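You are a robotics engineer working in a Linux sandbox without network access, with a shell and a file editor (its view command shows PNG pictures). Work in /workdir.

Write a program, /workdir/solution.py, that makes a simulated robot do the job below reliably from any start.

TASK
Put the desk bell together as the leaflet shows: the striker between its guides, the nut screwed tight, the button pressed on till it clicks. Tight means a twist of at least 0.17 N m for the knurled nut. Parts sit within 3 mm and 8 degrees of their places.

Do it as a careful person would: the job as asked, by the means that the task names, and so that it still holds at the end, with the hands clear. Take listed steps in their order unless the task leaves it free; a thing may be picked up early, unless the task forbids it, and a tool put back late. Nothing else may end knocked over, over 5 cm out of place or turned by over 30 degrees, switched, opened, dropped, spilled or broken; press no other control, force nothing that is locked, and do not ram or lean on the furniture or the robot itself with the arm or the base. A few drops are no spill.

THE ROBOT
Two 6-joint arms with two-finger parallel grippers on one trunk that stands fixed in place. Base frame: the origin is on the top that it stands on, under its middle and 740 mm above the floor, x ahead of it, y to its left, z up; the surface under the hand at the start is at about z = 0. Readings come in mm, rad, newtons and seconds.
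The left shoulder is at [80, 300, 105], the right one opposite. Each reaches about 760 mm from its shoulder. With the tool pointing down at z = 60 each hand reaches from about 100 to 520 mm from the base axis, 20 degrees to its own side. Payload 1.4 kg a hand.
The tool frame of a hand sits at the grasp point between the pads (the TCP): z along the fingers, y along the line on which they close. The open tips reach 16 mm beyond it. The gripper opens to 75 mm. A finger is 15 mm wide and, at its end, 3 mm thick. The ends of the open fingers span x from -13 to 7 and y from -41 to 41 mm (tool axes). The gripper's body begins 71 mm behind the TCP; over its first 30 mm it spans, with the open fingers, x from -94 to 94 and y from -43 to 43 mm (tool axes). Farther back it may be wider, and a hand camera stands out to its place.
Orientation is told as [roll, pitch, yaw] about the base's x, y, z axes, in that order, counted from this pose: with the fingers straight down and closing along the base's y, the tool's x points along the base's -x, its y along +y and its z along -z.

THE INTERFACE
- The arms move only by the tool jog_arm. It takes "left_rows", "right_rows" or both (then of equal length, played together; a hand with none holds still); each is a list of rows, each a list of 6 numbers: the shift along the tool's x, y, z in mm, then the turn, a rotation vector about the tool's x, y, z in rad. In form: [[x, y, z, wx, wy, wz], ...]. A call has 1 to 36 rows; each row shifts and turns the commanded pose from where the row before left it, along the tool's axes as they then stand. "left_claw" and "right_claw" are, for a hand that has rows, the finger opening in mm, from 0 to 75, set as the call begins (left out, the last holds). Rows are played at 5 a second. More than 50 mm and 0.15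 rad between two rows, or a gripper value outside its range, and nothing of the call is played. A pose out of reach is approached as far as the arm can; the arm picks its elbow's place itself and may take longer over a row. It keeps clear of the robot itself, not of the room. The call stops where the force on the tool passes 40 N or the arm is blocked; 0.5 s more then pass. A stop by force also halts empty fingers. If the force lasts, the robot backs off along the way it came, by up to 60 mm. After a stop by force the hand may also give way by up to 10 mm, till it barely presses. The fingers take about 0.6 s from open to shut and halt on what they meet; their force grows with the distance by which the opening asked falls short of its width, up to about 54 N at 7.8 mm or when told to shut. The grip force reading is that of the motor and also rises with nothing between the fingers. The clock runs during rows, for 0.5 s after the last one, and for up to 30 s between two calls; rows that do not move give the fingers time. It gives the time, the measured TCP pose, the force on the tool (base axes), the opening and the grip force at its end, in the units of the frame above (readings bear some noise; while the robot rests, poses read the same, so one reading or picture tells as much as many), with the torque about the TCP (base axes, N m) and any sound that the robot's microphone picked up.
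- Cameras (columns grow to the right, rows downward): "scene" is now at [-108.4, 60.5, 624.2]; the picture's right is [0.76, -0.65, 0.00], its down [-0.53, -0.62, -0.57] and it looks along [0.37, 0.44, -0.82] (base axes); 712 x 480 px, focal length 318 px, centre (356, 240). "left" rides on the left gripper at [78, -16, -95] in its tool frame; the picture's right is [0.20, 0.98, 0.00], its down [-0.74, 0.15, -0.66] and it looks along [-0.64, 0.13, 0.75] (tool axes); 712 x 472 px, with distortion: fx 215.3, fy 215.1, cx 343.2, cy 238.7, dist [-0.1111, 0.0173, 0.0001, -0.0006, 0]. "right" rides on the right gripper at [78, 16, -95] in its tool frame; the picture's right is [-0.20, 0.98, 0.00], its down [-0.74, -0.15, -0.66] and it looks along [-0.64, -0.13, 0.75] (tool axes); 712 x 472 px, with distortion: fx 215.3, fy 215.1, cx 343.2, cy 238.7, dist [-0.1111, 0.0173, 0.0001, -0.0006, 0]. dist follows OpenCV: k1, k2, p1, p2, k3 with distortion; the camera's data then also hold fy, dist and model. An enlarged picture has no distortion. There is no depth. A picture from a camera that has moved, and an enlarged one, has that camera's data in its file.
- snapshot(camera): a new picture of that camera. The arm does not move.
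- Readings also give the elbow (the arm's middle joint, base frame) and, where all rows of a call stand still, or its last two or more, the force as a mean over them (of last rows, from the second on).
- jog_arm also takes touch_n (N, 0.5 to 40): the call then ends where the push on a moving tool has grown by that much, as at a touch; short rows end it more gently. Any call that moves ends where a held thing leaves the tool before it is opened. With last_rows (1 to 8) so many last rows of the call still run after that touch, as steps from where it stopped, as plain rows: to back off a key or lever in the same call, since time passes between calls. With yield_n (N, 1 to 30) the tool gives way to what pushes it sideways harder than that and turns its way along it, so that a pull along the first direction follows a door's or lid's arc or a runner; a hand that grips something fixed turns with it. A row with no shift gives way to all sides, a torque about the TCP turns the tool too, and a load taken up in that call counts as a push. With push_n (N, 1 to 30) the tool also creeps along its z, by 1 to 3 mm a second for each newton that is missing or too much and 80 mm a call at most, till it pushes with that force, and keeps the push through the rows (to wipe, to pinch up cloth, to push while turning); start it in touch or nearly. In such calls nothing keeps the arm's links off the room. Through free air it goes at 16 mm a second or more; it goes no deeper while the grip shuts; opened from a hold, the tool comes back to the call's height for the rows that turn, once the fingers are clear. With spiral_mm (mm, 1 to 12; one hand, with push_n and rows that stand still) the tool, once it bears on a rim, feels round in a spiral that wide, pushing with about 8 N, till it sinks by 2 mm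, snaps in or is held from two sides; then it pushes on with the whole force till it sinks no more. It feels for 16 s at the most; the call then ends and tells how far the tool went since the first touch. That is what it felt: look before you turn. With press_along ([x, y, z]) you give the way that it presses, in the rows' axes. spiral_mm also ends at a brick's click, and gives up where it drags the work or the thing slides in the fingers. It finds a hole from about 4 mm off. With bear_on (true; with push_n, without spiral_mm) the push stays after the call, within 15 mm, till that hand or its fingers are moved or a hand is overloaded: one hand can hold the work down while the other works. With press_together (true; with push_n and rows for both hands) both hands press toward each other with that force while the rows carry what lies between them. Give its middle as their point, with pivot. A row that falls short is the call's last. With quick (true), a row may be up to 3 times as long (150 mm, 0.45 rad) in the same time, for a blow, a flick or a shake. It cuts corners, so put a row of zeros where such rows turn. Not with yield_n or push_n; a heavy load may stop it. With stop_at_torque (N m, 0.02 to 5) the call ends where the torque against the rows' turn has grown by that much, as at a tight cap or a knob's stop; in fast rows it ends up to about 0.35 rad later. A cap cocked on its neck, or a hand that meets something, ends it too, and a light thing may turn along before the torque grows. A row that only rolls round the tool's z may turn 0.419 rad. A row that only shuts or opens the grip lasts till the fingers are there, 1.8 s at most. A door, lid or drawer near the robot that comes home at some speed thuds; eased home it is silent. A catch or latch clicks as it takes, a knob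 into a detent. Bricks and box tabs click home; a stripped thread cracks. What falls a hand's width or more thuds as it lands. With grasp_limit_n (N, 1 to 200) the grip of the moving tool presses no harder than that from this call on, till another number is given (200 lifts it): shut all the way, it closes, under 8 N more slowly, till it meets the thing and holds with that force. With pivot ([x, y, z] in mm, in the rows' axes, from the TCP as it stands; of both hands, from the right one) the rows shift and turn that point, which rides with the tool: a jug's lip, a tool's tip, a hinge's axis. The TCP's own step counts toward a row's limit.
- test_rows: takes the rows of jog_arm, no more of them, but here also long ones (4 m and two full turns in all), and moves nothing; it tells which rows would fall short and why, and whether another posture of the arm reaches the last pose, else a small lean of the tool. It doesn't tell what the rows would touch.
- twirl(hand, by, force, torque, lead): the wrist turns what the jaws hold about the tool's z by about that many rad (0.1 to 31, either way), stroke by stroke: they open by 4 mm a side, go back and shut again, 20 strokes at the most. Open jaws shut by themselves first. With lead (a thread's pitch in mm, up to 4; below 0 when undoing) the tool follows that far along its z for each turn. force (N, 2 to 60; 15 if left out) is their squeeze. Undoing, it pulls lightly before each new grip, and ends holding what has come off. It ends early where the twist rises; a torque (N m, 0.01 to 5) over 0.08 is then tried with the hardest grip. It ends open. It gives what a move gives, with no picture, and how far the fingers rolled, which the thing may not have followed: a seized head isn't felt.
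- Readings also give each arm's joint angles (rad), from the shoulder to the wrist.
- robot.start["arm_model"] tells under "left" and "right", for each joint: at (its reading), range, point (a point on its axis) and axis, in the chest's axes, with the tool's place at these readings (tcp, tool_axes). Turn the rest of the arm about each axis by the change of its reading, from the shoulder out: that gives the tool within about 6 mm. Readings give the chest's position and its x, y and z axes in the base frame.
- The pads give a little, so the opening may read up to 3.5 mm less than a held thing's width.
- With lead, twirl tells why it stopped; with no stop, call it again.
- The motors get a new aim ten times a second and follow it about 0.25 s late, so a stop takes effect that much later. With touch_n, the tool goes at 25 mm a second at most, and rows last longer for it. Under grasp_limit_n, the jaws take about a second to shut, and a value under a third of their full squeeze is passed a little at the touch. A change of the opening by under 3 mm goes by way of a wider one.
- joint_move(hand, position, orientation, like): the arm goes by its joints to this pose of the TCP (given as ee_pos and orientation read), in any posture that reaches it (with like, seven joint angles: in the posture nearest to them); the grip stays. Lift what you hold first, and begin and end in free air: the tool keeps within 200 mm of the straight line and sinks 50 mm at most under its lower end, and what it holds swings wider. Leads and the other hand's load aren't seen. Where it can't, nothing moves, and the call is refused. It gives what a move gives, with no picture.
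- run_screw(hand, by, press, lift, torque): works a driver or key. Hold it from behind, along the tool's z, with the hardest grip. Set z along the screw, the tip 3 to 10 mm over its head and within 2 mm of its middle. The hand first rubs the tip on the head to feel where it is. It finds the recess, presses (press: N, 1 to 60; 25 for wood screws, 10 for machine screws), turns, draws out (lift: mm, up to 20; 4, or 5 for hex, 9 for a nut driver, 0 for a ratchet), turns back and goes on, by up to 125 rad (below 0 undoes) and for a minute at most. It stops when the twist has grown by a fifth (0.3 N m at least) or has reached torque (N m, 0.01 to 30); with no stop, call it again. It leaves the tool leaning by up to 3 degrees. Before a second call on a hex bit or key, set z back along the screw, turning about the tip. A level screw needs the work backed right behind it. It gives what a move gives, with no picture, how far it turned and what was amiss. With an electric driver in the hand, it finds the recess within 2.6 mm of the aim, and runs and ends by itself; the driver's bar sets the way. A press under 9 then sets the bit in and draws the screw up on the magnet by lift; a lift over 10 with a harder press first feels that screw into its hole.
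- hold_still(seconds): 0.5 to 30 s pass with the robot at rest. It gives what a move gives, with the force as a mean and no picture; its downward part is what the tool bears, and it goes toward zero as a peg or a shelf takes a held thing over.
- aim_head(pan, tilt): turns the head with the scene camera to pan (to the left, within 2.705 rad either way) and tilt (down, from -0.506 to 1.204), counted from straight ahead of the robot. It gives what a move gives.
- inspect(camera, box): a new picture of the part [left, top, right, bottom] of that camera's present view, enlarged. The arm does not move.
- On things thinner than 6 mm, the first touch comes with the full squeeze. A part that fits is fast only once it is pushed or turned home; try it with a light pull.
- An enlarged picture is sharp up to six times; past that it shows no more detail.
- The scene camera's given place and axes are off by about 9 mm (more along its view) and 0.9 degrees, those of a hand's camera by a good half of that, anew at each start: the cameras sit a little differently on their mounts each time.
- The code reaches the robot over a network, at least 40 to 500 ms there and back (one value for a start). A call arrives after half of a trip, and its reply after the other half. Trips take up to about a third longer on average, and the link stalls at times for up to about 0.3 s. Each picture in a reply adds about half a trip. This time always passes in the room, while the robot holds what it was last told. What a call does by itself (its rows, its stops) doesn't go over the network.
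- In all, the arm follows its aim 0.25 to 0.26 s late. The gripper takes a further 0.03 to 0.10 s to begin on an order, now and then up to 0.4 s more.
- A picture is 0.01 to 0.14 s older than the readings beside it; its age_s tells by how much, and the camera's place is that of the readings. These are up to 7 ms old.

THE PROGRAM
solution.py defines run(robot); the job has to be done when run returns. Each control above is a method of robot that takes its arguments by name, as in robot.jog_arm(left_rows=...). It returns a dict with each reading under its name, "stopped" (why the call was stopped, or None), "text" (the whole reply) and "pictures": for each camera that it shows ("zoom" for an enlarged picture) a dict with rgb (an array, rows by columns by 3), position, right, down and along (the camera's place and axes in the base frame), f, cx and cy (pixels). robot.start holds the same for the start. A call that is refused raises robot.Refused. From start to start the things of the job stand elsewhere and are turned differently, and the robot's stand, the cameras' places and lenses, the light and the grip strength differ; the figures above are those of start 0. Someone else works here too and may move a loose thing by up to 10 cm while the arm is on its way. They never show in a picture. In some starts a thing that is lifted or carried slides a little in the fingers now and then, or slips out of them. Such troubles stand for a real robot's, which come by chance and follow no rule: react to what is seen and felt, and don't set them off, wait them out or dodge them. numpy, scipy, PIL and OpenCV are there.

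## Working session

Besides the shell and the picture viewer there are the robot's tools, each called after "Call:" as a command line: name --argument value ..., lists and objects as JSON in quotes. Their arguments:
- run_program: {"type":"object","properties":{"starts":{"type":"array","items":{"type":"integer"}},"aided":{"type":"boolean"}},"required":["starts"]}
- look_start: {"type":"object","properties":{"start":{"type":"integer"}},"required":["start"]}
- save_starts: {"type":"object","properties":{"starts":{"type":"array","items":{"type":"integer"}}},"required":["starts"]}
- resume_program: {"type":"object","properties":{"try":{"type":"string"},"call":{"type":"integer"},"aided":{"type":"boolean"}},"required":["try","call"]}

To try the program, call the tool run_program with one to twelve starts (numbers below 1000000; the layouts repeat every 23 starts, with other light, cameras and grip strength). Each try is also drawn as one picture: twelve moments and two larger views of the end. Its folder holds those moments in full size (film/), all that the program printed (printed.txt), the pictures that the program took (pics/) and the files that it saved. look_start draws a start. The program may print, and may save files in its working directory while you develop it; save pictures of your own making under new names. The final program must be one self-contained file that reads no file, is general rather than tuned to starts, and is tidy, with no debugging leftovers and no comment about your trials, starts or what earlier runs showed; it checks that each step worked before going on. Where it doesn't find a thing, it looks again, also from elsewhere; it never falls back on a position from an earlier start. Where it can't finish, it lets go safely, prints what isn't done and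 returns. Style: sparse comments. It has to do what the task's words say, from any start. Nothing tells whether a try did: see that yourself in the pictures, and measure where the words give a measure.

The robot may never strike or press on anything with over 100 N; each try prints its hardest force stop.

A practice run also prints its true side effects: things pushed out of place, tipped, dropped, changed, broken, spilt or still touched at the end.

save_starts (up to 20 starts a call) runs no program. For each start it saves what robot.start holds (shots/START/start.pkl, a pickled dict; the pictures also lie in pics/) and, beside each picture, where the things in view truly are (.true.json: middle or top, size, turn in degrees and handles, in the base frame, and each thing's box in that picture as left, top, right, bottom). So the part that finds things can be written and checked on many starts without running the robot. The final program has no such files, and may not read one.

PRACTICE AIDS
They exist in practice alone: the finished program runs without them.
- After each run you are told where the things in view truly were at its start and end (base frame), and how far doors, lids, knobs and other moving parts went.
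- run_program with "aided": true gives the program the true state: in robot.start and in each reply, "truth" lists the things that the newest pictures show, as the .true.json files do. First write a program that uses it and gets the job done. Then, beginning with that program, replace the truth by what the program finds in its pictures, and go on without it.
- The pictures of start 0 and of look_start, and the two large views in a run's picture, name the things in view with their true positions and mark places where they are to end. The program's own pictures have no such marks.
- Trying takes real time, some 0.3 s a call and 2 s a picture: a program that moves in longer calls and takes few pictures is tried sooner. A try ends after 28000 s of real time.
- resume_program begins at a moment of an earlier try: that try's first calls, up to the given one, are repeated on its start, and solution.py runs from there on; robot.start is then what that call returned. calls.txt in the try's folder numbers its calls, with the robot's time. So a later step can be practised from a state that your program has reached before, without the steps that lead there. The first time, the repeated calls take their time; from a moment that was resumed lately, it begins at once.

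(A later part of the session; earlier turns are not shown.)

```bash
cd /workdir && cat src/f_eye.py src/g_scout.py
```

```text
def corners(part, margin):
    x1 = 24 if part is STRIKER else part.radius
    ring = np.array([(np.cos(a), np.sin(a), 0) for a in np.arange(8) * PI / 4]) * (x1 + margin)
    return np.r_[ring, ring * (0.5 if part is FOOT else 1) + UP * (part.height + margin / 2)]


class Eye:
    """Close looks with the hand's camera: at a part where it stands, at the bell, at what the hand holds."""

    def __init__(self, robot):
        self.robot, self.arm = robot, Arm(robot)
        self.body, self.chain, self.room = self.arm.body, self.arm.chain, Room(self.arm)
        self.places, self.built = self.room.places, {}
        self.unsure, self.bias, self.taken = set(), np.zeros(3), {}
        self.gauged, self.tight, self.done = False, False, []
        self.grip, self.looks, self.clear = None, 0, 0.0
        self.yaws, self.votes = np.arange(360) * PI / 180, np.zeros(360)

    @property
    def held(self):
        return self.grip and self.grip.part

    @property
    def hold(self):
        return self.grip.pose

    def load(self):
        """Points round what the hand holds, in the tool's frame."""
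        return apply(self.hold, np.r_[corners(self.held, 0), [np.zeros(3)]]) if self.held else np.zeros((0, 3))

    def spread(self, opening):
        if not self.held and abs(opening - self.arm.width) > 1.5:
            self.arm.grip(opening, 2)

    def travel(self, T):
        if self.arm.adrift:
            self.arm.rest()
        if not self.arm.follow(self.room.way(T, self.load())) and np.linalg.norm((self.arm.tool - T)[:3, 3]) > 8:
            raise Again('the arm was stopped on its way')

    def in_the_way(self):
        tool = inv(self.body.mount)
        return [(fingers(self.arm.width), tool)] + ([(self.held.solids, tool @ self.hold)] if self.held else [])

    def stack(self, without=None):
        """The bell so far; its loose parts lie off its axis and give no edges."""
        solids = list(FOOT.solids)
        for part, height in self.built.items():
            if part is not without:
                solids += [tube(NUT.radius, 9.6, 5.13, height)] if part is NUT else [Screen(s, height) for s in part.solids]
        return solids

    def on_bell(self, height, yaw=0.0):
        return self.places[FOOT] @ upright(UP * height, yaw)

    def gauge_fingers(self):
        T = inv(self.body.mount)
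        view = self.arm.picture(apply(T, [(x, y, z) for x, z in ((0, 28), (15, -40), (-35, -15)) for y in (-60, 60)]))
        solids = fingers(self.arm.width, -0.15)
        T, share = view.find(solids, at_depths(T, TIP, np.arange(0.9, 1.1, 0.015)), 12, lean=0.006, spin=0.006, reaches=(10, 6, 4, 3, 2, 2))
        self.note('fingers', view, [(solids, T)], share, (inv(T) @ inv(self.body.seat))[:3, 3])
        if share > 0.45:
            self.body.seat = inv(T)
        return share > 0.45

    def frame(self, part, doubt):
        points = corners(part, doubt + 4)
        if part is FOOT and PLUNGER in self.built:
            points = np.r_[points, corners(BUTTON, doubt + 4) + UP * BUTTON.seat]
        points = apply(inv(self.arm.camera) @ self.places[part], points)
        if self.held:
            points = np.r_[points, apply(inv(self.body.mount) @ self.hold, corners(self.held, 4))]
        return self.arm.picture(points)

    def sight(self, part, doubt=3.0, view=None):
        """Looks for a part within doubt mm of where it should be, and corrects its place and the arm's model."""
        view, arm, body = view or self.frame(part, doubt), self.arm, self.body
        W, hiding, first = self.places[part], self.in_the_way(), not body.sightings
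        T = inv(arm.camera) @ W
        spread = 0.01 + 0.6 * doubt / np.linalg.norm(T[:3, 3]) + 0.08 * first
        scales = 1 + 0.022 * np.arange(-round(spread / 0.022), round(spread / 0.022) + 1)
        turns = (0,) if part is not STRIKER or doubt < 5 else (-0.2, -0.1, 0, 0.1, 0.2)
        guesses = [G for a in turns for G in at_depths(T @ upright(yaw=a), part.middle, scales)]
        solids = self.stack() if part is FOOT else part.showing
        lean = 0.1 if first else 0.02 if part in (FOOT, PLUNGER) else 0.004
        T, share = view.find(solids, guesses, doubt, hiding, lean=lean, spin=0.1 if part is STRIKER else 1e-3,
                             reaches=(12, 8, 5, 3, 2, 2) if first else (6, 4, 3, 2, 2))
        point = POST_TOP * UP if part is FOOT else part.middle * UP
        seen = apply(T, point)
        ok = share > 0.4
        if ok:
            facts = arm.q, arm.aim, seen, point[2], 0.003 if part is FOOT else 0.008, T[:3, 2] if part is FOOT else None
            ok = body.thing is part and body.learn(*facts)
            if not ok:
                body.expect(part, np.r_[apply(arm.camera, seen)[:2], W[2, 3] if part is not FOOT else 0], 50, 0.2)
                ok = body.learn(*facts)
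        if ok:
            self.places[part] = upright(body.x[27:], yaw_of(arm.camera @ T) if part is STRIKER else yaw_of(W))
            if part in self.unsure:
                self.correct(part, (self.places[part] - W)[:3, 3] * [1, 1, 0])
            if part is FOOT and not self.built:
                self.vote(view, T, np.linalg.norm((self.places[part] - W)[:2, 3]) > 8)
        else:
            body.thing = None
        self.note(part.name, view, [(solids + ([GUIDES] if part is FOOT else []), T @ upright(yaw=yaw_of(self.places[part]) - yaw_of(arm.camera @ T)), hiding)], share, ok,
                  self.places[part][:3, 3], np.degrees(yaw_of(self.places[part])), 'moved', (self.places[part] - W)[:3, 3], 'sur', getattr(body, 'surprise', 0),
                  'scale', np.linalg.norm(apply(inv(arm.camera), self.places[part][:3, 3] + point)) / np.linalg.norm(seen))
        return ok

    def correct(self, part, shift):
        """What was seen only from afar is off in the same way as this part was."""
        self.unsure.remove(part)
        self.bias += shift
        for other in self.unsure & set(self.places):
            self.places[other] = shifted(self.places[other], shift)
        if self.room.leaflet is not None:
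            self.room.leaflet = shifted(self.room.leaflet, shift)

    def vote(self, view, T, anew):
        """Adds this picture's evidence for the guides' direction."""
        T = T @ upright(yaw=-yaw_of(self.arm.camera @ T))
        votes = view.score(GUIDES.P, GUIDES.D, np.array([T @ upright(yaw=a) for a in self.yaws]), 1)
        self.votes = self.votes * (not anew) + votes - np.median(votes)
        k = self.votes.argmax()
        a, b, c = self.votes[[k - 1, k, (k + 1) % 360]]
        self.places[FOOT] = upright(self.places[FOOT][:3, 3], self.yaws[k] + 0.5 * (a - c) / (a - 2 * b + c) * PI / 180)

    def vantage(self, part, height, yaw, lean):
        """A tool pose with the fingertips that high from which the camera sees a part well, or None."""
        p, height = self.places[part][:3, 3], height + (max(self.held.tips, 0) + 10 if self.held else 0)
        R = (upright(yaw=self.chain.polar(p)[1] + PI + yaw) @ inv(in_hand(lean, 0)))[:3, :3]
        T = pose(R, np.r_[p[:2], height] - R @ TIP - 0.3 * (height - 50) * unit(R[:, 0] * [1, 1, 0]))
        for out in (0, 25, 50):
            links = self.room.raised(T, 0, out)
            if links is not None and self.room.free(links, [part], self.load()):
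                return self.chain.fk(links)

    def between_pads(self, hold):
        """The nearest pose that the shut pads leave to a part."""
        point, axis = apply(hold, self.grip.point), hold[:3, 2]
        return shifted(turned(hold, np.cross(axis, unit(axis * [1, 0, 1])), point), [0, -point[1], 0])

    def look_in_hand(self, view=None, wide=False):
        """Corrects the held part's pose in the hand; a wide look allows for its having slid and swung."""
        part, tool, point = self.held, inv(self.body.mount), self.grip.point
        own, doubt = view is None, 14 if wide else 2.5
        view = view or self.arm.picture(apply(tool @ self.hold, corners(part, doubt + 4)))
        hiding, holds = self.in_the_way()[:1], [self.hold, self.between_pads(self.hold)]
        if FOOT in self.places:
            hiding.append((self.stack(), inv(self.arm.camera) @ self.places[FOOT]))
        guesses = [G for H in holds for G in at_depths(tool @ H, point, (0.98, 1, 1.02))]
        if wide:
            guesses += [tool @ shifted(turned(holds[1], [0, a, 0], apply(holds[1], point)), [x, 0, z])
                        for a in np.arange(-4, 5) * 0.13 for x in (-5, 0, 5) for z in (-10, -5, 0, 5, 10)]
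        T, share = view.find(part.solids, guesses, 2.5 + wide, hiding, 3 + 5 * wide, lean=0.02 + 0.06 * wide,
                             spin=0.05 if part is STRIKER else 1e-3)
        D = inv(tool @ self.hold) @ T
        was, now = apply(tool @ self.hold, point), apply(T, point)
        scale = np.linalg.norm(was) / np.linalg.norm(now)
        self.note('held ' + part.name + ' wide' * wide, view, [(part.solids, T, hiding)], share, 'd', apply(D, point) - point, np.degrees(rotvec(D[:3, :3])), 'y', apply(self.body.mount @ T, point)[1], 'scale', scale)
        slid = np.linalg.norm(now * scale - was) > 0.8 or np.linalg.norm(rotvec(D[:3, :3])) > 0.035
        if not wide and (share < max(0.45, 0.78 * self.clear) or slid and not own):
            return self.look_in_hand(wide=own)
        if share < 0.35:
            return False
        self.looks, self.clear = 1 if slid else min(self.looks + 1, 3), max(self.clear, share)
        self.grip.pose = self.body.mount @ at_depths(T, point, [scale ** (self.looks / (self.looks + 1)) if not wide else 1])[0]
        return True

    def look_on_bell(self, part, view, heights):
        """How high a part sits on the post and how it is turned against the guides; None where it isn't seen there."""
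        F = inv(self.arm.camera) @ self.places[FOOT]
        hiding = self.in_the_way() + [(self.stack(part), F)]
        T, share = view.find(part.solids, [F @ upright(UP * z) for z in heights], 1.5, hiding, lean=0.02, spin=0.05 if part is STRIKER else 1e-3)
        eye, mark = inv(F)[:3, 3], part.middle * UP if part is not STRIKER else 4 * UP
        ray = apply(inv(F) @ T, mark) - eye
        nearest = eye - ray * (eye[:2] @ ray[:2]) / (ray[:2] @ ray[:2])
        self.note('on bell ' + part.name, view, [(part.solids, T, hiding)], share, nearest - mark, (inv(F) @ T)[:3, 3], np.degrees(rotvec((inv(F) @ T)[:3, :3])))
        if share > 0.35 and np.linalg.norm(nearest[:2]) < 2:
            return nearest[2] - mark[2], yaw_of(inv(F) @ T)


def grounded(C, T, point, height):
    """The upright pose of a thing seen at T from the camera at C, put where its point is that high."""
    eye, W = C[:3, 3], upright(yaw=yaw_of(C @ T))
    ray = apply(C @ T, point) - eye
    return shifted(W, eye + ray * (height - eye[2]) / ray[2] - apply(W, point))


class Scout(Eye):
    """Finds things on the table: with the head's camera first, then with the hand's."""

    def station(self, azimuth, radius, yaw=0.0):
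        """A tool pose high over the table, leaning outward."""
        out = np.array([np.cos(azimuth), np.sin(azimuth), 0])
        return pose(rot(0.3 * np.cross(out, UP)) @ rot(UP * (azimuth + yaw)) @ DOWN, np.r_[self.chain.base, 200] + radius * out)

    def head_picture(self):
        self.arm.take(self.robot.aim_head(pan=0.55, tilt=0.95))
        return self.robot.snapshot(camera='scene')['pictures']['scene']

    def find_leaflet(self, picture):
        view, C = View(picture), camera_pose(picture)
        spots = np.array([(x, y, 0.0) for x in range(0, 900, 18) for y in range(-550, 900, 18) if 280 < np.hypot(x, y) < 950])
        poses, found = np.tile(np.eye(4), (len(spots), 1, 1)), []
        poses[:, :3, 3] = spots
        for turn in np.arange(-3.1, 0, 0.05):
            poses[:, :3, :3] = Rot.from_rotvec(np.outer(np.arctan2(spots[:, 1], spots[:, 0]) + turn, UP)).as_matrix()
            seen = inv(C) @ poses
            scores = view.score(LEAFLET[0].P, LEAFLET[0].D, seen, 3)
            found += [(scores[i], seen[i]) for i in np.argsort(-scores)[:2]]
        T, share = view.find(LEAFLET, [T for _, T in sorted(found, key=lambda c: -c[0])[:16]], 0, lean=0.015, spin=0.05)
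        self.note('leaflet', view, [(LEAFLET, T)], share, grounded(C, T, LEAFLET_EDGE, 0)[:2, 3])
        if share > 0.45:
            self.room.leaflet = shifted(grounded(C, T, LEAFLET_EDGE, 0), self.bias)

    def hidden(self, eye, p):
        return self.room.to_leaflet(np.linspace(eye, p, 60)).min() < 0

    def tiles(self, camera, lens, C, step, zoom, far):
        """Enlarged pictures of the table within the arm's reach, each with the points of a grid that it is taken for."""
        grid = np.array([(x, y, 0.0) for x in range(-130, 650, step) for y in range(-420, 460, step) if np.hypot(x, y) < 660])
        grid[:, :2] += self.chain.base
        X, size = apply(inv(C), grid), np.array(lens['rgb'].shape[1::-1])
        u, distance = through(lens, X), np.linalg.norm(X, axis=1)
        half = step / 2 + max(15, min(part.radius for part in self.missing()))
        box = np.array([(x, y, z) for x in (-half, half) for y in (-half, half) for z in (0, 55)])
        keep = (distance < far) & (X[:, 2] > 0.5 * distance) & ((u > 0) & (u < size)).all(1)
        keep &= [not all(self.hidden(C[:3, 3], p + corner) for corner in box[::2]) for p in grid]
        grid, tile = grid[keep], (u[keep] * zoom / size).astype(int) @ [1, 100]
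        for points in (grid[tile == k] for k in np.unique(tile)):
            yield self.arm.picture(apply(inv(C), (points[:, None] + box).reshape(-1, 3)), camera, lens), points

    def spot(self, part, view, C, points, span):
        """Places near these points where the picture shows the part's outline and colour, as (share, part, pose)."""
        solids = self.stack() if part is FOOT else [SOCKET] + part.showing if part is PLUNGER else part.solids
        back, level = inv(C), part.rest + part.middle[2]
        guesses = [back @ upright(p + UP * part.rest) for p in points]
        for T in view.seek(solids[:1] if part is STRIKER else solids, guesses, span, best=5, k=2, least=0.08):
            T = back @ grounded(C, T, part.middle, level)
            if part is STRIKER:
                yaws = np.arange(48) * PI / 24
                hammer = outline(solids[1:], inv(T)[:3, 3])
                scores = view.score(*hammer, np.array([T @ upright(rot(a * UP) @ HAMMER - HAMMER) for a in yaws]), 2)
                T = T @ upright(yaw=yaws[scores.argmax()])
            T, share = view.refine(solids, T, lean=0.02, spin=0.1 if part is STRIKER else 1e-3, reaches=(4, 3, 2, 2))
            W, u = grounded(C, T, part.middle, level), view.draw(solids, T)[1]
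            whole = len(u) > 0.9 * len(outline(solids, inv(T)[:3, 3])[0])
            size = np.linalg.norm((W - C)[:3, 3]) / np.linalg.norm(T[:3, 3])
            if share > 0.55 and whole and abs(size - 0.98) < 0.08 and has_colour(part, *view.colours(u)) and not self.hidden(C[:3, 3], W[:3, 3]):
                yield share, part, W

    def scan(self, camera, lens, C, step, zoom, far, bias):
        """Enters the missing parts that this camera sees."""
        found = []
        for view, points in self.tiles(camera, lens, C, step, zoom, far) if self.missing() else ():
            found += [match for part in self.missing() for match in self.spot(part, view, C, points, 0.7 * step)]
        for share, part, W in sorted(found, key=lambda c: -c[0]):
            W = shifted(W, bias)
            if part not in self.places and all(np.linalg.norm((W - V)[:2, 3]) > other.radius + part.radius for other, V in self.places.items()):
                self.places[part] = W
                self.unsure.add(part)
                self.note('found', None, None, camera, part.name, share, W[:3, 3], np.degrees(yaw_of(W)))

    def missing(self):
        return [part for part in [FOOT] + ORDER if part not in self.places and part not in self.built and part is not self.held]

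    def search_with_head(self):
        if self.room.leaflet is None:
            self.find_leaflet(self.head_picture())
        for azimuth, radius in ((-self.arm.links[0], 230), (1.75, 230), (1.75, 340)):
            self.travel(self.station(azimuth, radius))
        picture = self.head_picture()
        self.find_leaflet(picture)
        self.scan('scene', picture, camera_pose(picture), 70, 7, 1200, self.bias)

    def search_with_hand(self, wanted):
        for azimuth, yaw in ((-0.2, 1.57), (0.6, 1.57), (-1.2, 1.57), (1.2, -1.57), (0.0, -1.57), (-0.7, 0.0), (0.4, 0.0)):
            if all(part in self.places for part in wanted):
                break
            T = self.station(azimuth, 200, yaw)
            self.spread(5)
            if self.room.free(self.chain.solve(T), load=self.load()):
                self.travel(T)
                self.scan('left', self.arm.lens, self.arm.camera, 40, 4, 420, np.zeros(3))

    def locate(self, part):
        if part not in self.places and self.body.sightings:
            self.scan('left', self.arm.lens, self.arm.camera, 40, 4, 330, np.zeros(3))
        if part not in self.places:
            self.search_with_head()
            self.search_with_hand([part])
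        if part not in self.places:
            raise Failed(f'the {part.name} is not to be found')
```

```bash
cd /workdir && cat src/a_kin.py src/c_parts.py src/z_dev.py src/t9.py
```

```text
import itertools
import re

import cv2
import numpy as np
from scipy.spatial.transform import Rotation as Rot

PI = np.pi
UP = np.array([0.0, 0.0, 1.0])
DOWN = np.diag([-1.0, 1.0, -1.0])


class Failed(Exception):
    """The job can't be finished."""


    """A step has to be begun anew."""


def rot(v):
    return cv2.Rodrigues(np.asarray(v, float).reshape(3, 1))[0]


def rotvec(R):
    return Rot.from_matrix(R).as_rotvec()


def pose(R, p):
    T = np.eye(4)
    T[:3, :3], T[:3, 3] = R, p
    return T


def inv(T):
    return pose(T[:3, :3].T, -T[:3, :3].T @ T[:3, 3])


def apply(T, P):
    return np.asarray(P, float) @ T[:3, :3].T + T[:3, 3]


def unit(v):
    return np.asarray(v, float) / np.linalg.norm(v)


def shifted(T, d):
    return pose(T[:3, :3], T[:3, 3] + d)


def upright(p=(0, 0, 0), yaw=0.0):
    return pose(rot(UP * yaw), p)


def turned(T, turn, point):
    """The pose turned about a point; both are given in the frame that it stands in."""
    R = rot(turn)
    return pose(R, point - R @ point) @ T


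def yaw_of(T):
    return np.arctan2(T[1, 0], T[0, 0])


def lean_of(T):
    return np.arccos(np.clip(T[2, 2], -1, 1))


def wrap(a):
    return (a + PI) % (2 * PI) - PI


def read_pose(r):
    return pose(Rot.from_euler('xyz', r['left_orientation']).as_matrix() @ DOWN, r['left_ee_pos'])


def camera_pose(pic):
    return pose(Rot.from_matrix(np.c_[pic['right'], pic['down'], pic['along']]).as_matrix(), pic['position'])


class Chain:
    """The left arm's six joints, from the model that the robot gives."""

    def __init__(self, start):
        m, live = start['arm_model']['left'], [0, 1, 3, 4, 5, 6]
        C, c = np.array(start['chest axes'], float).T, np.array(start['chest position'], float)
        self.q0 = np.array(m['at'])[live]
        self.lo, self.hi = np.array(m['range'])[live].T
        self.axes = np.array([unit(C @ m['axis'][j]) for j in live])
        self.points = np.array([C @ m['point'][j] + c for j in live])
        self.T0 = pose(Rot.from_matrix(C @ np.array(m['tool_axes']).T).as_matrix(), C @ m['tcp'] + c)
        T, _, p = self.frames(np.array([0, 0, 1, 1, 1, 0]) * PI / 2)
        wrist = np.array([p[5, 0], p[5, 1], p[4, 2]])
        self.base, self.level, self.wrist = p[0, :2], T[:3, :3], apply(inv(T), wrist)
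        flat = [x[0] - p[0, 0] + 1j * x[2] for x in (p[1], p[2], p[3], wrist)]
        self.shoulder, (self.upper, self.fore, self.neck) = flat[0], np.diff(flat)

    def frames(self, q):
        R, p = np.eye(3), np.zeros(3)
        axes, points = [], []
        for a, o, d in zip(self.axes, self.points, q - self.q0):
            axes.append(R @ a)
            points.append(R @ o + p)
            S = rot(a * d)
            R, p = R @ S, p + R @ (o - S @ o)
        return pose(R, p) @ self.T0, np.array(axes), np.array(points)

    def fk(self, q):
        return self.frames(q)[0]

    def jacobian(self, q, X):
        _, axes, points = self.frames(q)
        return np.vstack([np.cross(axes, X - points).T, axes.T])

    def weight(self, q):
        """Rough torque of gravity on each joint, N m."""
        T, axes, p = self.frames(q)
        centres = np.array([(p[1] + p[2]) / 2, (p[2] + p[3]) / 2, p[4], p[5], apply(T, [-35, 0, -110])])
        mass = np.array([1.4, 1.0, 0.45, 0.4, 0.8]) * (np.arange(1, 6) >= np.arange(6)[:, None])
        moment = mass @ centres - mass.sum(1)[:, None] * p
        return 0.00981 * (moment[:, 0] * axes[:, 1] - moment[:, 1] * axes[:, 0])

    def rough(self, T):
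        """Joint angles for a tool pose, elbow up; None where the arm is too short."""
        w = apply(T, self.wrist)
        d = w[:2] - self.base
        az = np.arctan2(d[1], d[0])
        E = rot(-az * UP) @ T[:3, :3] @ self.level.T
        pitch, roll = np.arctan2(E[0, 2], E[2, 2]), np.arcsin(np.clip(-E[1, 2], -1, 1))
        v = np.hypot(*d) + 1j * w[2] - self.neck * np.exp(-1j * pitch) - self.shoulder
        a, b = abs(self.upper), abs(self.fore)
        c = (a * a + abs(v) ** 2 - b * b) / (2 * a * abs(v))
        if abs(c) >= 0.995:
            return None
        upper = a * np.exp(1j * (np.angle(v) + np.arccos(c)))
        q2, q23 = np.angle(self.upper / upper), np.angle(self.fore / (v - upper))
        return np.array([-az, q2, q23 - q2 + PI / 2, pitch - q23 + PI / 2, roll + PI / 2, np.arctan2(E[1, 0], E[1, 1])])

    def solve(self, T, q=None):
        q = self.rough(T) if q is None else q
        if q is None:
            raise Again('a pose is out of reach')
        for _ in range(3):
            A = self.fk(q)
            gap = np.r_[T[:3, 3] - A[:3, 3], rotvec(T[:3, :3] @ A[:3, :3].T)]
            q = q + np.linalg.lstsq(self.jacobian(q, A[:3, 3]), gap, rcond=1e-5)[0]
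        return q

    def polar(self, p):
        d = p[:2] - self.base
        return np.hypot(*d), np.arctan2(d[1], d[0])

    def outward(self, p):
        return unit(np.r_[p[:2] - self.base, 0])


# Shapes in mm, each standing on z = 0 with its axis along z.

def tube(radius, height, bore, lift=0.0):
    return Lathe([(bore + 0.85, 0, 0), (radius, 0, 0), (radius, height, 1), (bore + 0.85, height, 1),
                  (bore, height - 0.85, 1), (bore, 0.85, 0)], UP * lift)


def fingers(width, margin=0.4):
    def holds(X):
        x, y, up = X[..., 0], abs(X[..., 1]) - width / 2, 15.7 - X[..., 2]
        return np.min([up, y - 0.1, np.maximum(2.7 + 0.178 * up, 0.415 * up - 3.8) - y, 6.7 - x, 0.8 * x + 4.4 + 0.62 * up], 0) > -margin

    corners = [(-29.4, 0.1, -15), (-5.5, 0.1, 15.6), (6.1, 0.1, 15.74), (6.7, 2.76, 15.8), (6.7, 7.72, -12), (6.7, 18.53, -38)]
    return [Wire([[(x, s * (width / 2 + y), z) for x, y, z in corners] for s in (-1, 1)], holds, step=0.7)]


class Part:
    """tips: height of the fingertips when it is gripped; entry: height of the place that first meets the bell;
    seat: its height on the bell; rest: its height where it waits."""

    def __init__(self, name, solids, radius, height, tips=0.0, squeeze=20, entry=0.0, seat=0.0, rest=0.0):
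        self.name, self.solids, self.radius, self.height = name, solids, radius, height
        self.tips, self.squeeze, self.entry, self.seat, self.rest = tips, squeeze, entry, seat, rest
        self.middle, self.showing = UP * height * 0.7, solids


POST_TOP = 55.0
HAMMER = np.array([17.75, 0, 0])
TIP = np.array([0, 0, 15.8])

GUIDES = Wire([rectangle(12.9, 23.1, s * 6.36, s * 8.93, 18.2) for s in (-1, 1)])
FOOT = Part('foot', [Lathe([(0, 0, 0), (42, 0, 0), (42, 6.2, 1), (36, 11.2, 0), (26, 12.5, 0), (0, 12.5, 0)], step=1.2),
                     Lathe([(0, 12.5, 0), (4.9, 12.5, 0), (4.9, 42.4, 1), (4.9, 53.6, 0), (3.9, 55, 1), (3.35, 55, 1),
                            (2.44, 53.8, 1), (2.44, 20, 0), (0, 20, 0)])], 42, POST_TOP)
STRIKER = Part('striker', [tube(8.95, 4, 5.3), Lathe([(0, 0, 0), (5.5, 0, 0), (5.5, 13.2, 0), (4, 15.1, 1), (0, 15.1, 0)], HAMMER)],
               8.95, 15, tips=0.0, seat=13)
SPACER = Part('spacer', [tube(8.44, 22, 5.32)], 8.44, 22, tips=13.5, seat=17)
WASHER = Part('washer', [Lathe([(5.37, 0, 0), (10.96, 0, 0), (10.96, 4.05, 1), (5.37, 4.05, 1)])], 11, 4, tips=-2.0, squeeze=12, seat=39, rest=14)
GONG = Part('gong', [Lathe([(27.5, 0, 0), (29, 0, 0), (29, 7, 0), (28.9, 9, 0), (28.6, 11, 0), (28, 13, 0), (27.2, 15, 0), (26.1, 17, 0),
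                           (24.7, 19, 0), (23.45, 20.5, 0), (22, 22, 0), (20.3, 23.35, 0), (18.3, 24.6, 0), (15.5, 25.9, 0),
                           (12.5, 26.8, 0), (9, 27.45, 0), (5.35, 27.8, 1), (5.35, 26.5, 0)], step=0.9)],
            29, 28, tips=0.0, entry=26.3, seat=17)
NUT = Part('nut', [tube(12.43, 9.6, 5.13)], 12.5, 10, tips=1.5, seat=45)
STEM = [(1.95, 40, 0), (4.5, 40, 0), (4.5, 49.1, 1), (2, 49.1, 0), (2, 54.2, 0), (1.15, 55, 1), (0, 55, 0)]
PLUNGER = Part('plunger', [Lathe([(0, 0, 0), (1.1, 0, 0), (1.95, 1, 0)] + STEM, step=0.4)], 4.5, 55, tips=42, seat=20, rest=8)
BUTTON = Part('button', [Lathe([(0, 0, 0), (8, 0, 0), (8, 9.9, 1), (5, 12, 0), (0, 12, 0)])], 8, 12, tips=2.0, squeeze=40, seat=69)
ORDER = [STRIKER, SPACER, WASHER, GONG, NUT, PLUNGER, BUTTON]
STRIKER.middle = np.array([6.0, 0, 4])
PLUNGER.showing = [Lathe([(0, 19, 0), (1.95, 19, 0)] + STEM, step=0.4)]
SOCKET = Lathe([(0, 0, 0), (6.5, 0, 0), (6.5, 18, 1), (3.2, 18, 1), (3.2, 10, 0), (0, 10, 0)])


def has_colour(part, light, warm, red, ground):
    if part in (WASHER, PLUNGER):
        return red > 0.4 if part is WASHER else ground > 0.4 and red < 0.3
    if part in (STRIKER, NUT):
        return warm > 0.4 and red < 0.4 and ground < 0.45
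    low, high = {FOOT: (-3, -0.4), BUTTON: (-3, -0.85), GONG: (-0.75, 0.3), SPACER: (-0.7, 0.3)}[part]
    return low < light < high and abs(warm) < 0.2 and ground < 0.45


def leaflet():
    turn = np.arange(13) * PI / 6
    runs = [rectangle(-210, 210, 0, 306, 0)] + [[(-201, s, 0), (201, s, 0)] for s in (96.5, 185.5, 273.5)]
    runs += [[(x, s, 0), (x, 273.5, 0)] for x, s in ((-100.5, 96.5), (0, 8.5), (100.5, 96.5))]
    runs += [np.c_[100 + 35 * np.cos(turn), 46.5 + 35 * np.sin(turn), 0 * turn]]
    runs = [apply(pose(rot([PI / 3, 0, 0]), LEAFLET_EDGE), run) for run in runs]
    return Wire([runs[0], runs[-1]], step=16), Wire(runs[1:-1], step=8)


LEAFLET_EDGE = np.array([0, -96.5, 0])
LEAFLET = leaflet()


import pickle, time, base64, zlib, traceback
np.set_printoptions(precision=2, suppress=True, linewidth=200)
COUNT, LOG = [0], []
class Counting:
    def __init__(self, robot, calls=0):
        self._r, self.calls, self.zooms, self.start, self.Refused = robot, calls, 0, robot.start, robot.Refused
    def __getattr__(self, name):
        f = getattr(self._r, name)
        def g(*a, **k):
            r = f(*a, **k)
            self.calls += 1
            if r.get('heard') or r.get('stopped'): print('%6.1f' % r.get('time', 0), 'SOUND/STOP', name, r.get('heard'), r.get('stopped'))
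            if name in ('jog_arm', 'joint_move'):
                odd = [l for l in r['text'].split('\n') if l.strip() and not re.match(r'(time|left_|right_|chest|head pan|heard|left joints allow)', l)]
                if odd: print('%6.1f' % r.get('time', 0), 'TEXT', name, odd)
            if name == 'inspect':
                r['pictures']['zoom']['n'] = self.zooms
                self.zooms += 1
            return r
        return g
_init = View.__init__
def _vinit(self, pic):
    _init(self, pic); self.n = pic.get('n')
View.__init__ = _vinit
def _note(self, tag, view, items, *facts):
    if view is not None:
        COUNT[0] += 1
        im = (255 * np.clip(view.rgb / 255. * 1.3, 0, 1) ** 0.7).astype(np.uint8)
        for it in items:
            P, u, n = view.draw(it[0], it[1], it[2] if len(it) > 2 else ())
            for x in u: im[int(round(x[1])), int(round(x[0]))] = (0, 255, 0)
        cv2.imwrite('o%03d_%s.jpg' % (COUNT[0], tag.replace(' ', '_')), im[..., ::-1], [cv2.IMWRITE_JPEG_QUALITY, 88])
        LOG.append(dict(id=COUNT[0], tag=tag, n=view.n, T=items[0][1] if items else None, camera=self.arm.camera, mount=self.body.mount, width=self.arm.width, hold=self.grip and self.hold,
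                        held=self.held and self.held.name, places={p.name: W for p, W in self.places.items()}, built=[p.name for p in self.built], q=self.arm.q, aim=self.arm.aim))
        pickle.dump(LOG, open('fits.pkl', 'wb'))
        tag = '[%d] %s' % (COUNT[0], tag)
    print('%6.1f' % self.arm.reply['time'], tag, *[('%.3f' % f if isinstance(f, float) else str(f).replace('\n', '')) for f in facts])
Job.note = _note
BY = {p.name: p for p in [FOOT] + ORDER}
class _P(pickle.Pickler):
    def persistent_id(self, o):
        if isinstance(o, Part): return o.name
        if isinstance(o, Counting): return 'ROBOT'
        if isinstance(o, np.ndarray) and o.ndim == 3 and o.dtype == np.uint8: return str(o.shape)
class _U(pickle.Unpickler):
    def persistent_load(self, k):
        return self.robot if k == 'ROBOT' else BY[k] if k in BY else np.zeros(eval(k), np.uint8)
    def find_class(self, m, n):
        return globals()[n] if n in ('Job', 'Arm', 'Body', 'Chain', 'Room', 'Grip', 'Again') else super().find_class(m, n)
def _mark(job, name):
    import io, sys, types
    mod = sys.modules.get(Job.__module__)
    if mod is None or getattr(mod, 'Job', None) is not Job:
        mod = types.ModuleType('sol'); sys.modules['sol'] = mod
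        for c in (Job, Arm, Body, Chain, Room, Grip, Again): c.__module__ = 'sol'; setattr(mod, c.__name__, c)
    f = io.BytesIO(); _P(f).dump((job.robot.calls, job))
    open('cp_%s.txt' % name, 'w').write(base64.b64encode(zlib.compress(f.getvalue())).decode())
    print('checkpoint', name, 'after call', job.robot.calls)
Job.mark = _mark
def restore(robot, text):
    import io
    u = _U(io.BytesIO(zlib.decompress(base64.b64decode(text)))); u.robot = Counting(robot)
    u.robot.calls, job = u.load()
    job.arm.__dict__.setdefault('stick', np.zeros((3, 6)))
    return job
def run(robot):
    job = restore(robot, CP) if 'CP' in globals() else Job(Counting(robot))
    try:
        job.work()
        print('DONE')
    except (Failed, robot.Refused) as why:
        print('FAILED', why)
    except Exception:
        print('Error', traceback.format_exc())
    job.leave()
```

```bash
cd /workdir && cat src/b_vis.py; cat summ.py; cat tmp/off.py tmp/n2.py
```

```text
class Lathe:
    """A solid of revolution: (radius, height, sharp) corners, running out, up and in."""

    def __init__(self, corners, at=(0, 0, 0), step=0.5):
        p = np.array(corners, float)
        self.r, self.z, self.sharp = p.T
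        self.at = np.array(at, float)
        d = np.roll(p[:, :2], -1, 0) - p[:, :2]
        self.length = np.maximum(np.hypot(*d.T), 1e-6)
        self.d = d / self.length[:, None]
        self.n = np.c_[self.d[:, 1], -self.d[:, 0]]
        count = (2 * PI * self.r / step).astype(int)
        self.ring = np.repeat(np.arange(len(p)), count)
        self.angle = np.concatenate([(np.arange(k) + 0.37 * i % 1) * 2 * PI / max(k, 1) for i, k in enumerate(count)])
        count = np.round(self.length / step).astype(int) * (self.r + np.roll(self.r, -1) > 0) * (abs(self.n[:, 0]) > 0.05)
        self.wall = np.repeat(np.arange(len(p)), count)
        self.share = np.concatenate([(np.arange(k) + 0.5) / max(k, 1) for k in count])
        self.z0 = self.z.min() - 0.3
        grid = np.zeros((int((self.z.max() - self.z0) * 10) + 5, int(self.r.max() * 10) + 5), np.uint8)
        cv2.fillPoly(grid, [np.int32(np.c_[self.r, self.z - self.z0] * 160)], 1, shift=4)
        self.grid = cv2.erode(grid, np.ones((3, 3), np.uint8)).astype(bool)

    def edges(self, eye):
        eye = eye - self.at
        rho, phi, h = np.hypot(eye[0], eye[1]) + 1e-6, np.arctan2(eye[1], eye[0]), eye[2]
        i, t = self.ring, self.angle
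        a, b = (n[:, 0] * (rho * np.cos(t) - self.r[i]) + n[:, 1] * (h - self.z[i]) > 0 for n in (self.n[i - 1], self.n[i]))
        keep = (a != b) | (a & (self.sharp[i] > 0))
        i, t, j = i[keep], t[keep] + phi, self.wall
        c = (self.n[j, 0] * self.r[j] - self.n[j, 1] * (h - self.z[j])) / (self.n[j, 0] * rho)
        keep = abs(c) < 1
        j, s, u = np.tile(j[keep], 2), np.tile(self.share[keep], 2), phi + np.r_[np.arccos(c[keep]), -np.arccos(c[keep])]
        k, s, w = np.r_[i, j], np.r_[np.zeros(len(i)), s * self.length[j]], np.r_[t, u]
        r, z = self.r[k] + s * self.d[k, 0], self.z[k] + s * self.d[k, 1]
        along = np.r_[np.c_[-np.sin(t), np.cos(t), 0 * t], np.c_[self.d[j, 0] * np.cos(u), self.d[j, 0] * np.sin(u), self.d[j, 1]]]
        return np.c_[r * np.cos(w), r * np.sin(w), z] + self.at, along

    def holds(self, X):
        X = X - self.at.astype(np.float32)
        i = np.clip((X[..., 2] - self.z0) * 10 + 0.5, 0, self.grid.shape[0] - 1).astype(np.int32)
        j = np.minimum(np.hypot(X[..., 0], X[..., 1]) * 10 + 0.5, self.grid.shape[1] - 1).astype(np.int32)
        return self.grid[i, j]


class Wire:
    """Straight edges along the given runs of corners, and a test for what lies inside their solid."""

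    def __init__(self, runs, holds=lambda X: np.zeros(X.shape[:-1], bool), step=0.5):
        P, D = [], []
        for run in runs:
            for a, b in zip(run, run[1:]):
                k = max(1, int(np.linalg.norm(np.subtract(b, a)) / step))
                P.append(a + np.outer((np.arange(k) + 0.5) / k, np.subtract(b, a)))
                D.append(np.tile(unit(np.subtract(b, a)), (k, 1)))
        self.P, self.D, self.holds = np.concatenate(P), np.concatenate(D), holds

    def edges(self, eye):
        return self.P, self.D


class Screen:
    """A lifted solid that only hides what lies behind it."""

    def __init__(self, solid, lift):
        self.holds = lambda X: solid.holds(X - np.float32(UP * lift))

    def edges(self, eye):
        return np.zeros((2, 0, 3))


def rectangle(x0, x1, y0, y1, z):
    return [(x0, y0, z), (x1, y0, z), (x1, y1, z), (x0, y1, z), (x0, y0, z)]


MARCH = np.r_[np.arange(0.4, 8, 0.6), np.arange(8, 60, 1.5), np.arange(60, 135, 3)].astype(np.float32)


def outline(solids, eye, hiding=()):
    """Edge points and their directions as seen from eye; hiding lists (solids, pose in this frame) in the way."""
    P, D = (np.concatenate(x) for x in zip(*(s.edges(eye) for s in solids)))
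    ray = eye - P
    ray /= np.linalg.norm(ray, axis=1, keepdims=True)
    X = (P[:, None] + ray[:, None] * MARCH[:, None]).astype(np.float32)
    hidden = np.zeros(len(P), bool)
    for group, T in [(solids, np.eye(4))] + list(hiding):
        Y = (X - T[:3, 3].astype(np.float32)) @ T[:3, :3].astype(np.float32)
        for s in group:
            hidden |= s.holds(Y).any(1)
    return P[~hidden], D[~hidden]


class View:
    """A picture without distortion; poses given to its methods are in its camera's frame."""

    def __init__(self, pic):
        self.rgb, self.f, self.c = pic['rgb'], pic['f'], np.array([pic['cx'], pic['cy']]) - 0.5
        self.size = np.array(self.rgb.shape[1::-1])
        x = np.sqrt(self.rgb.astype(np.float32) + 6)
        x *= 10 / np.percentile(x[::8, ::8], 75)
        self.img = cv2.GaussianBlur(x @ np.float32([[.3, 1.1, .5], [.5, -1.1, .5], [.2, 0, -1]]), (0, 0), 0.8)
        self.evidence = {}

    def pixel(self, X):
        return self.c + self.f * X[..., :2] / np.maximum(X[..., 2:], 1.0)

    def draw(self, solids, T, hiding=(), margin=2):
        back = inv(T)
        P, D = outline(solids, back[:3, 3], [(s, back @ H) for s, H in hiding])
        u = self.pixel(apply(T, P))
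        d = self.pixel(apply(T, P + 0.1 * D)) - u
        n = np.c_[d[:, 1], -d[:, 0]] / (np.linalg.norm(d, axis=1, keepdims=True) + 1e-9)
        ok = ((u > margin) & (u < self.size - 1 - margin)).all(1)
        return P[ok], u[ok], n[ok]

    def probe(self, u, n, reach):
        """Offset along n and strength of the likeliest edge within reach pixels."""
        s = np.arange(-reach - 2, reach + 3, dtype=np.float32)
        line = 0
        for side in (-2, -1, 0, 1, 2):
            g = np.float32((u + side * np.c_[-n[:, 1], n[:, 0]])[:, None] + n[:, None] * s[:, None])
            line = line + cv2.remap(self.img, g[..., 0], g[..., 1], cv2.INTER_LINEAR, borderMode=cv2.BORDER_REPLICATE) / 5
        g = np.linalg.norm(line[:, 2:] - line[:, :-2], axis=2) / 2
        mid = g[:, 1:-1]
        peak = (mid >= g[:, :-2]) & (mid > g[:, 2:])
        k = np.argmax(peak * mid / (mid + 0.15) * np.exp(-0.5 * (s[2:-2] / (0.8 * reach)) ** 2), 1)
        i = np.arange(len(u))
        a, b, c = g[i, k], g[i, k + 1], g[i, k + 2]
        return s[2:-2][k] + np.clip(0.5 * (a - c) / np.minimum(a - 2 * b + c, -1e-6), -0.5, 0.5), b * peak[i, k]

    def refine(self, solids, T, lean=0.01, spin=1e-3, hiding=(), reaches=(6, 4, 3, 2, 2)):
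        """The pose that lays the outline on the picture's edges, and the share of the outline that meets one."""
        first, W = T, 1 / np.r_[30, 30, 30, lean, lean, spin] ** 2
        for reach in reaches:
            P, u, n = self.draw(solids, T, hiding)
            if len(P) < 15:
                return T, 0.0
            off, g = self.probe(u, n, reach)
            goal, strong = (u * n).sum(1) + off, g ** 2 / (g ** 2 + 0.07 ** 2)
            for _ in range(4):
                X = apply(T, P)
                e = goal - (self.pixel(X) * n).sum(1)
                a = np.c_[n, -(n * X[:, :2]).sum(1) / X[:, 2]] * (self.f / X[:, 2:]) @ T[:3, :3]
                J = np.c_[a, np.cross(P, a)]
                w = 0.3 * strong / (1 + (e / (0.3 * reach)) ** 2) ** 2
                D = inv(T) @ first
                d = np.linalg.solve(J.T @ (J * w[:, None]) + np.diag(W), J.T @ (w * e) + W * np.r_[D[:3, 3], rotvec(D[:3, :3])])
                T = T @ pose(rot(d[3:]), d[:3])
        return T, float(np.mean(strong * np.exp(-0.5 * (e / 0.8) ** 2)))

    def maps(self, k):
        """Edge evidence in twelve directions at 1/k size."""
        if k not in self.evidence:
            img = cv2.resize(self.img, None, fx=1 / k, fy=1 / k, interpolation=cv2.INTER_AREA)
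            img = cv2.GaussianBlur(img, (0, 0), 0.5)
            gx, gy = cv2.Sobel(img, -1, 1, 0, scale=1 / 8), cv2.Sobel(img, -1, 0, 1, scale=1 / 8)
            xx, xy, yy = (gx * gx).sum(2), (gx * gy).sum(2), (gy * gy).sum(2)
            self.evidence[k] = []
            for a in np.arange(12) * PI / 12:
                c, s = np.float32(np.cos(a)), np.float32(np.sin(a))
                g = np.sqrt(np.maximum(c * c * xx + 2 * c * s * xy + s * s * yy, 0))
                g = np.maximum(g - 1.5 * np.sqrt(np.maximum(xx + yy - g * g, 0)), 0)
                g = g / (g + 0.12)
                self.evidence[k].append(cv2.GaussianBlur(g, (0, 0), 0.7) - 0.7 * cv2.GaussianBlur(g, (0, 0), 4))
        return self.evidence[k]

    def score(self, P, D, poses, k):
        """Mean edge evidence at points P with directions D, for each of many poses."""
        maps, R = np.array(self.maps(k)), poses[:, :3, :3].transpose(0, 2, 1)
        X = P @ R + poses[:, None, :3, 3]
        u = self.pixel(X)
        d = self.pixel(X + 0.1 * D @ R) - u
        way = np.round(np.arctan2(-d[..., 0], d[..., 1]) * 12 / PI).astype(int) % 12
        u = np.round((u + 0.5) / k - 0.5).astype(int)
        v = np.clip(u, 0, np.array(maps.shape[:0:-1]) - 1)
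        return (maps[way, v[..., 1], v[..., 0]] * (u == v).all(-1)).mean(1)

    def colours(self, u):
        """How much lighter, warmer and redder an outline is within than round it, and how warm it is round it."""
        masks = [np.zeros(self.rgb.shape[:2], np.uint8) for _ in range(3)]
        for mask, scale in zip(masks, (0.9, 1.3, 1.9)):
            cv2.fillConvexPoly(mask, cv2.convexHull(np.int32(u.mean(0) + (u - u.mean(0)) * scale)), 1)
        inner, outer = (np.log(np.median(np.r_[self.rgb[m], [[99, 99, 99]]], 0) + 8) for m in (masks[0] > 0, masks[2] > masks[1]))
        d = inner - outer
        return d.mean(), d[0] - d[2], d[0] - d[1], outer[0] - outer[2]

    def seek(self, solids, guesses, span, hiding=(), best=3, k=3, least=-1.0):
        """Slides each guessed pose up to span mm across the picture; gives the best few poses."""
        R = int(np.clip(span * self.f / guesses[0][2, 3] / k, 2, 120))
        pad = 2 * R + 2
        maps = [cv2.copyMakeBorder(m, pad, pad, pad, pad, cv2.BORDER_CONSTANT, value=0.02) for m in self.maps(k)]
        found = []
        for T in guesses:
            P, u, n = self.draw(solids, T, hiding, margin=-R * k)
            if len(P) < 15:
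                continue
            pick = np.linspace(0, len(P) - 1, min(len(P), 220)).astype(int)
            way = np.round(np.arctan2(n[pick, 1], n[pick, 0]) * 12 / PI).astype(int) % 12
            S = np.zeros((2 * R + 1, 2 * R + 1), np.float32)
            for (x, y), m in zip(np.round((u[pick] + 0.5) / k - 0.5).astype(int) + pad, way):
                S += maps[m][y - R:y + R + 1, x - R:x + R + 1]
            depth = apply(T, P.mean(0))[2]
            for _ in range(2):
                y, x = np.unravel_index(S.argmax(), S.shape)
                found.append((S[y, x] / len(pick), shifted(T, np.array([x - R, y - R, 0]) * k * depth / self.f)))
                cv2.circle(S, (int(x), int(y)), 4, -1e3, -1)
        return [T for score, T in sorted(found, key=lambda c: -c[0])[:best] if score > least]

    def find(self, solids, guesses, span, hiding=(), best=3, k=3, **freedom):
        tries = self.seek(solids, guesses, span, hiding, best, k) if span else guesses
        fits = [self.refine(solids, T, hiding=hiding, **freedom) for T in tries]
        return max(fits, key=lambda c: c[1], default=(guesses[0], 0.0))


def at_depths(T, point, scales):
    """The pose moved along the line of sight to one of its points."""
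    return [shifted(T, apply(T, point) * (s - 1)) for s in scales]
import sys,glob,re
for d in sorted(glob.glob(f'runs/{sys.argv[1]}*'),key=lambda d:(d.split('_')[0],int(d.split('start')[1]))):
    if len(sys.argv)>2 and d.split('start')[1] not in sys.argv[2:]: continue
    print('=====',d)
    for l in open(d+'/printed.txt'):
        l=l.rstrip()
        m=re.search(r'\] (?:held |on bell )?\w+ (?:wide )?(0\.\d+)',l)
        if (re.search(r'AGAIN|SOUND|FAILED|DONE|lost|Error|Traceback|sweep|False \[.*sur|wide|found left|not done',l) and 'snap None' not in l) or (m and float(m.group(1))<0.48): print(l[:150])
import pickle, json, glob, numpy as np, sys, time
src=''.join(open(f).read() for f in sorted(glob.glob('src/[a-h]_*.py')))
exec(src)
np.set_printoptions(precision=2, suppress=True, linewidth=200)
Job.note=lambda *a:None
class Fake:
    class Refused(Exception): pass
    def __init__(self,s): self.start=pickle.load(open(f'shots/{s}/start.pkl','rb')); self.tests=0
    def test_rows(self,**k): self.tests+=1; return {}
NAMES={'foot':FOOT,**{p.name:p for p in ORDER}}
def truth(s):
    T={}
    for s2 in (s,s+23,s+46):
        for f in glob.glob(f'shots/{s2}/pics/*.true.json'):
            for t in json.load(open(f))['things']: T[t['name'].split()[-1]]=t
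    return T
def setup(s):
    job=Job(Fake(s)); T=truth(s)
    for n,t in T.items():
        c=np.array(t['centre'],float); yaw=np.radians(t['yaw'])
        if n in NAMES:
            p=NAMES[n]; W=upright([c[0],c[1],p.rest],yaw)
            if p is STRIKER: W=W@upright([-7.2,0,0])
            job.places[p]=W
        if n=='leaflet': job.room.leaflet=upright([c[0],c[1],0],yaw)
    return job
exec(open('tmp/off.py').read())
for s in map(int,sys.argv[1:]):
    job=setup(s); room=job.room
    for part in ORDER:
        if part not in job.places: continue
        t=time.time(); job.robot.tests=0
        r,az=job.chain.polar(job.places[part][:3,3])
        plan=job.choose(grips(part),job.bell_stance); kind='direct'
        if not plan:
            kind='ferry'
            options = [g for g in grips(part) if room.stances(job.places[part], g, 28, part is not STRIKER)]
            for S in job.halts(part) if options else ():
                plan=job.choose(options, lambda g: job.table_stance(S, g.level))
                if plan: break
        if not plan: print(s,part.name,int(r),'NONE'); continue
        g,T=plan; q=job.chain.rough(T)
        c=room.clearance(q,g.opening); gap=room.gap(q,g.opening,[part])
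        if part is STRIKER or c<20 or g.tilt or kind!='direct' or gap<8 or g.level is not g or time.time()-t>3:
            print(s,part.name,int(r),int(np.degrees(az)),kind,'tilt',g.tilt,'roll',g.level is not g,"w",g.width,"turn %.1f"%yaw_of(inv(in_hand(g.tilt,0))@g.pose),'clear %.0f gap %.0f slack %.2f'%(c,gap,job.arm.slack(q)),q,'tests',job.robot.tests,'%.1fs'%(time.time()-t))
        job.places.pop(part); job.built[part]=part.seat
    g,a,b=job.sweep(); print(s,'sweep',g.tilt,round(a-b,1))
```

```bash
cd /workdir && grep -n "checkpoint" runs/050_start252/printed.txt; awk '/checkpoint beforenut/{f=1} f' runs/050_start252/printed.txt | cut -c1-200 | head -90
```

```text
20:checkpoint beforestriker after call 56
56:checkpoint beforespacer after call 108
90:checkpoint beforewasher after call 154
114:checkpoint beforegong after call 187
148:checkpoint beforenut after call 233
checkpoint beforenut after call 233
 278.8 [95] nut 0.735 True [225.44 159.37   0.02] -0.001 moved [-1.31 -0.22  0.02] sur 0.603 scale 1.006
 278.8 grip nut -0.150 25.000 False [ 0.77  0.19  2.09  1.    1.6  -0.21]
 282.0 [96] nut 0.137 False [225.44 159.37   0.02] 123.749 moved [0. 0. 0.] sur 0.603 scale 1.031
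 282.0 [97] nut 0.176 False [225.44 159.37   0.02] 123.749 moved [0. 0. 0.] sur 0.603 scale 0.923
 282.0 AGAIN the nut is not where it was
 284.5 found left nut 0.722 [195.52 117.22   0.  ] 0.002
 288.2 [98] nut 0.771 True [195.75 116.74   0.02] 0.002 moved [ 0.23 -0.48  0.02] sur 0.469 scale 1.005
 288.2 grip nut -0.150 25.000 False [ 0.94  0.24  2.03  1.02  1.58 -0.04]
 291.0 [99] nut 0.675 True [195.84 117.12   0.05] 123.752 moved [0.1  0.38 0.04] sur 2.264 scale 1.009
 293.3 [100] nut 0.695 True [195.76 117.24   0.08] 123.752 moved [-0.08  0.12  0.02] sur 0.948 scale 1.006
 295.4 [101] nut 0.689 True [195.91 117.44   0.1 ] 123.752 moved [0.15 0.2  0.03] sur 3.104 scale 1.007
 295.4 miss [ 0.11  0.6  -0.18] 0.428
 295.4 before [ 0.44 -0.42 -0.18]
 298.1 shut 23.300 19.500
 298.1 [102] held nut 0.753 d [0.55 0.31 1.14] [ 0.46 -0.23 -0.  ] y -0.164 scale 1.009
 300.5 [103] held nut 0.787 d [0.24 0.01 0.38] [ 0.13 -0.09  0.  ] y -0.076 scale 1.003
 312.7 [104] held nut 0.685 d [ 0.1  -0.02  0.13] [ 0.04  0.29 -0.  ] y -0.010 scale 1.001
 312.7 [105] foot 0.799 True [425.17 635.26   0.05] 25.767 moved [-0.86  0.69 -0.03] sur 2.680 scale 1.002
 315.2 [106] held nut 0.681 d [-0.07  0.05 -0.13] [-0.35 -0.02  0.  ] y -0.043 scale 0.999
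 315.2 [107] foot 0.809 True [426.93 634.02   0.04] 25.767 moved [ 1.76 -1.24 -0.01] sur 0.651 scale 1.001
 315.2 aside [0.43 0.39] gap 2.722 lean [0.16 0.32]
 330.1 centred [0.32 0.76]
 330.1 [108] held nut 0.688 d [0.06 0.01 0.03] [ 0.29 -0.05  0.  ] y -0.063 scale 1.000
 330.1 [109] foot 0.791 True [426.71 634.31   0.04] 25.767 moved [-0.22  0.3   0.01] sur 5.537 scale 1.000
 330.1 aside [-0.27  1.37] gap 1.612 lean [-0.1  0.3]
 335.0 centred [-0.19 -0.02]
 335.0 [110] held nut 0.687 d [0.07 0.01 0.12] [-0.16 -0.11  0.  ] y -0.067 scale 1.001
 335.0 [111] foot 0.754 True [426.3  634.1    0.03] 25.767 moved [-0.4  -0.21 -0.01] sur 15.886 scale 0.999
 335.0 aside [-0.67 -0.37] gap 1.111 lean [0.03 0.02]
 342.4 centred [-0.07 -0.24]
 342.4 [112] held nut 0.678 d [0.05 0.   0.08] [ 0.22  0.07 -0.  ] y -0.051 scale 1.001
 342.4 [113] foot 0.789 True [426.44 634.25   0.02] 25.767 moved [ 0.13  0.14 -0.01] sur 4.245 scale 0.999
 342.4 aside [0.2  0.22] gap 1.144 lean [ 0.19 -0.14]
 344.1 [114] held nut 0.702 d [-0.05  0.04 -0.06] [ 0.37 -0.24  0.  ] y -0.078 scale 1.000
 344.1 [115] foot 0.715 True [426.22 633.98   0.06] 25.767 moved [-0.22 -0.27  0.03] sur 8.638 scale 1.002
 344.1 entered [ 0.02  0.11 -5.04] [-4.6, -4.5, -0.8]
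 344.1 [116] held nut 0.687 d [-0.03 -0.02 -0.02] [ 0.22 -0.01  0.  ] y -0.069 scale 1.000
 344.1 [117] foot 0.698 True [426.25 633.97   0.07] 25.767 moved [ 0.03 -0.01  0.02] sur 2.302 scale 1.002
 344.1 seated [ 0.1   0.15 49.86] 45 [-4.6, -4.5, -0.8]
 348.7 [118] foot 0.660 True [426.46 633.85   0.05] 25.767 moved [ 0.21 -0.11 -0.02] sur 4.488 scale 0.998
 348.7 [119] on bell nut 0.714 [-0.02 -0.03 49.64] [-0.13  0.05 49.39] [ 0.12 -0.11  0.  ]
 350.4 sweep 0.250 2.000
 350.4 AGAIN a pose is out of reach
 352.6 sweep 0.250 2.000
 352.6 AGAIN a pose is out of reach
 352.6 sweep 0.250 2.000
 352.6 AGAIN a pose is out of reach
 352.6 sweep 0.250 2.000
 352.6 AGAIN a pose is out of reach
 352.6 sweep 0.250 2.000
 352.6 AGAIN a pose is out of reach
 352.6 sweep 0.250 2.000
 352.6 AGAIN a pose is out of reach
 352.6 sweep 0.250 2.000
 352.6 AGAIN a pose is out of reach
 352.6 sweep 0.250 2.000
 352.6 AGAIN a pose is out of reach
FAILED a pose is out of reach
```

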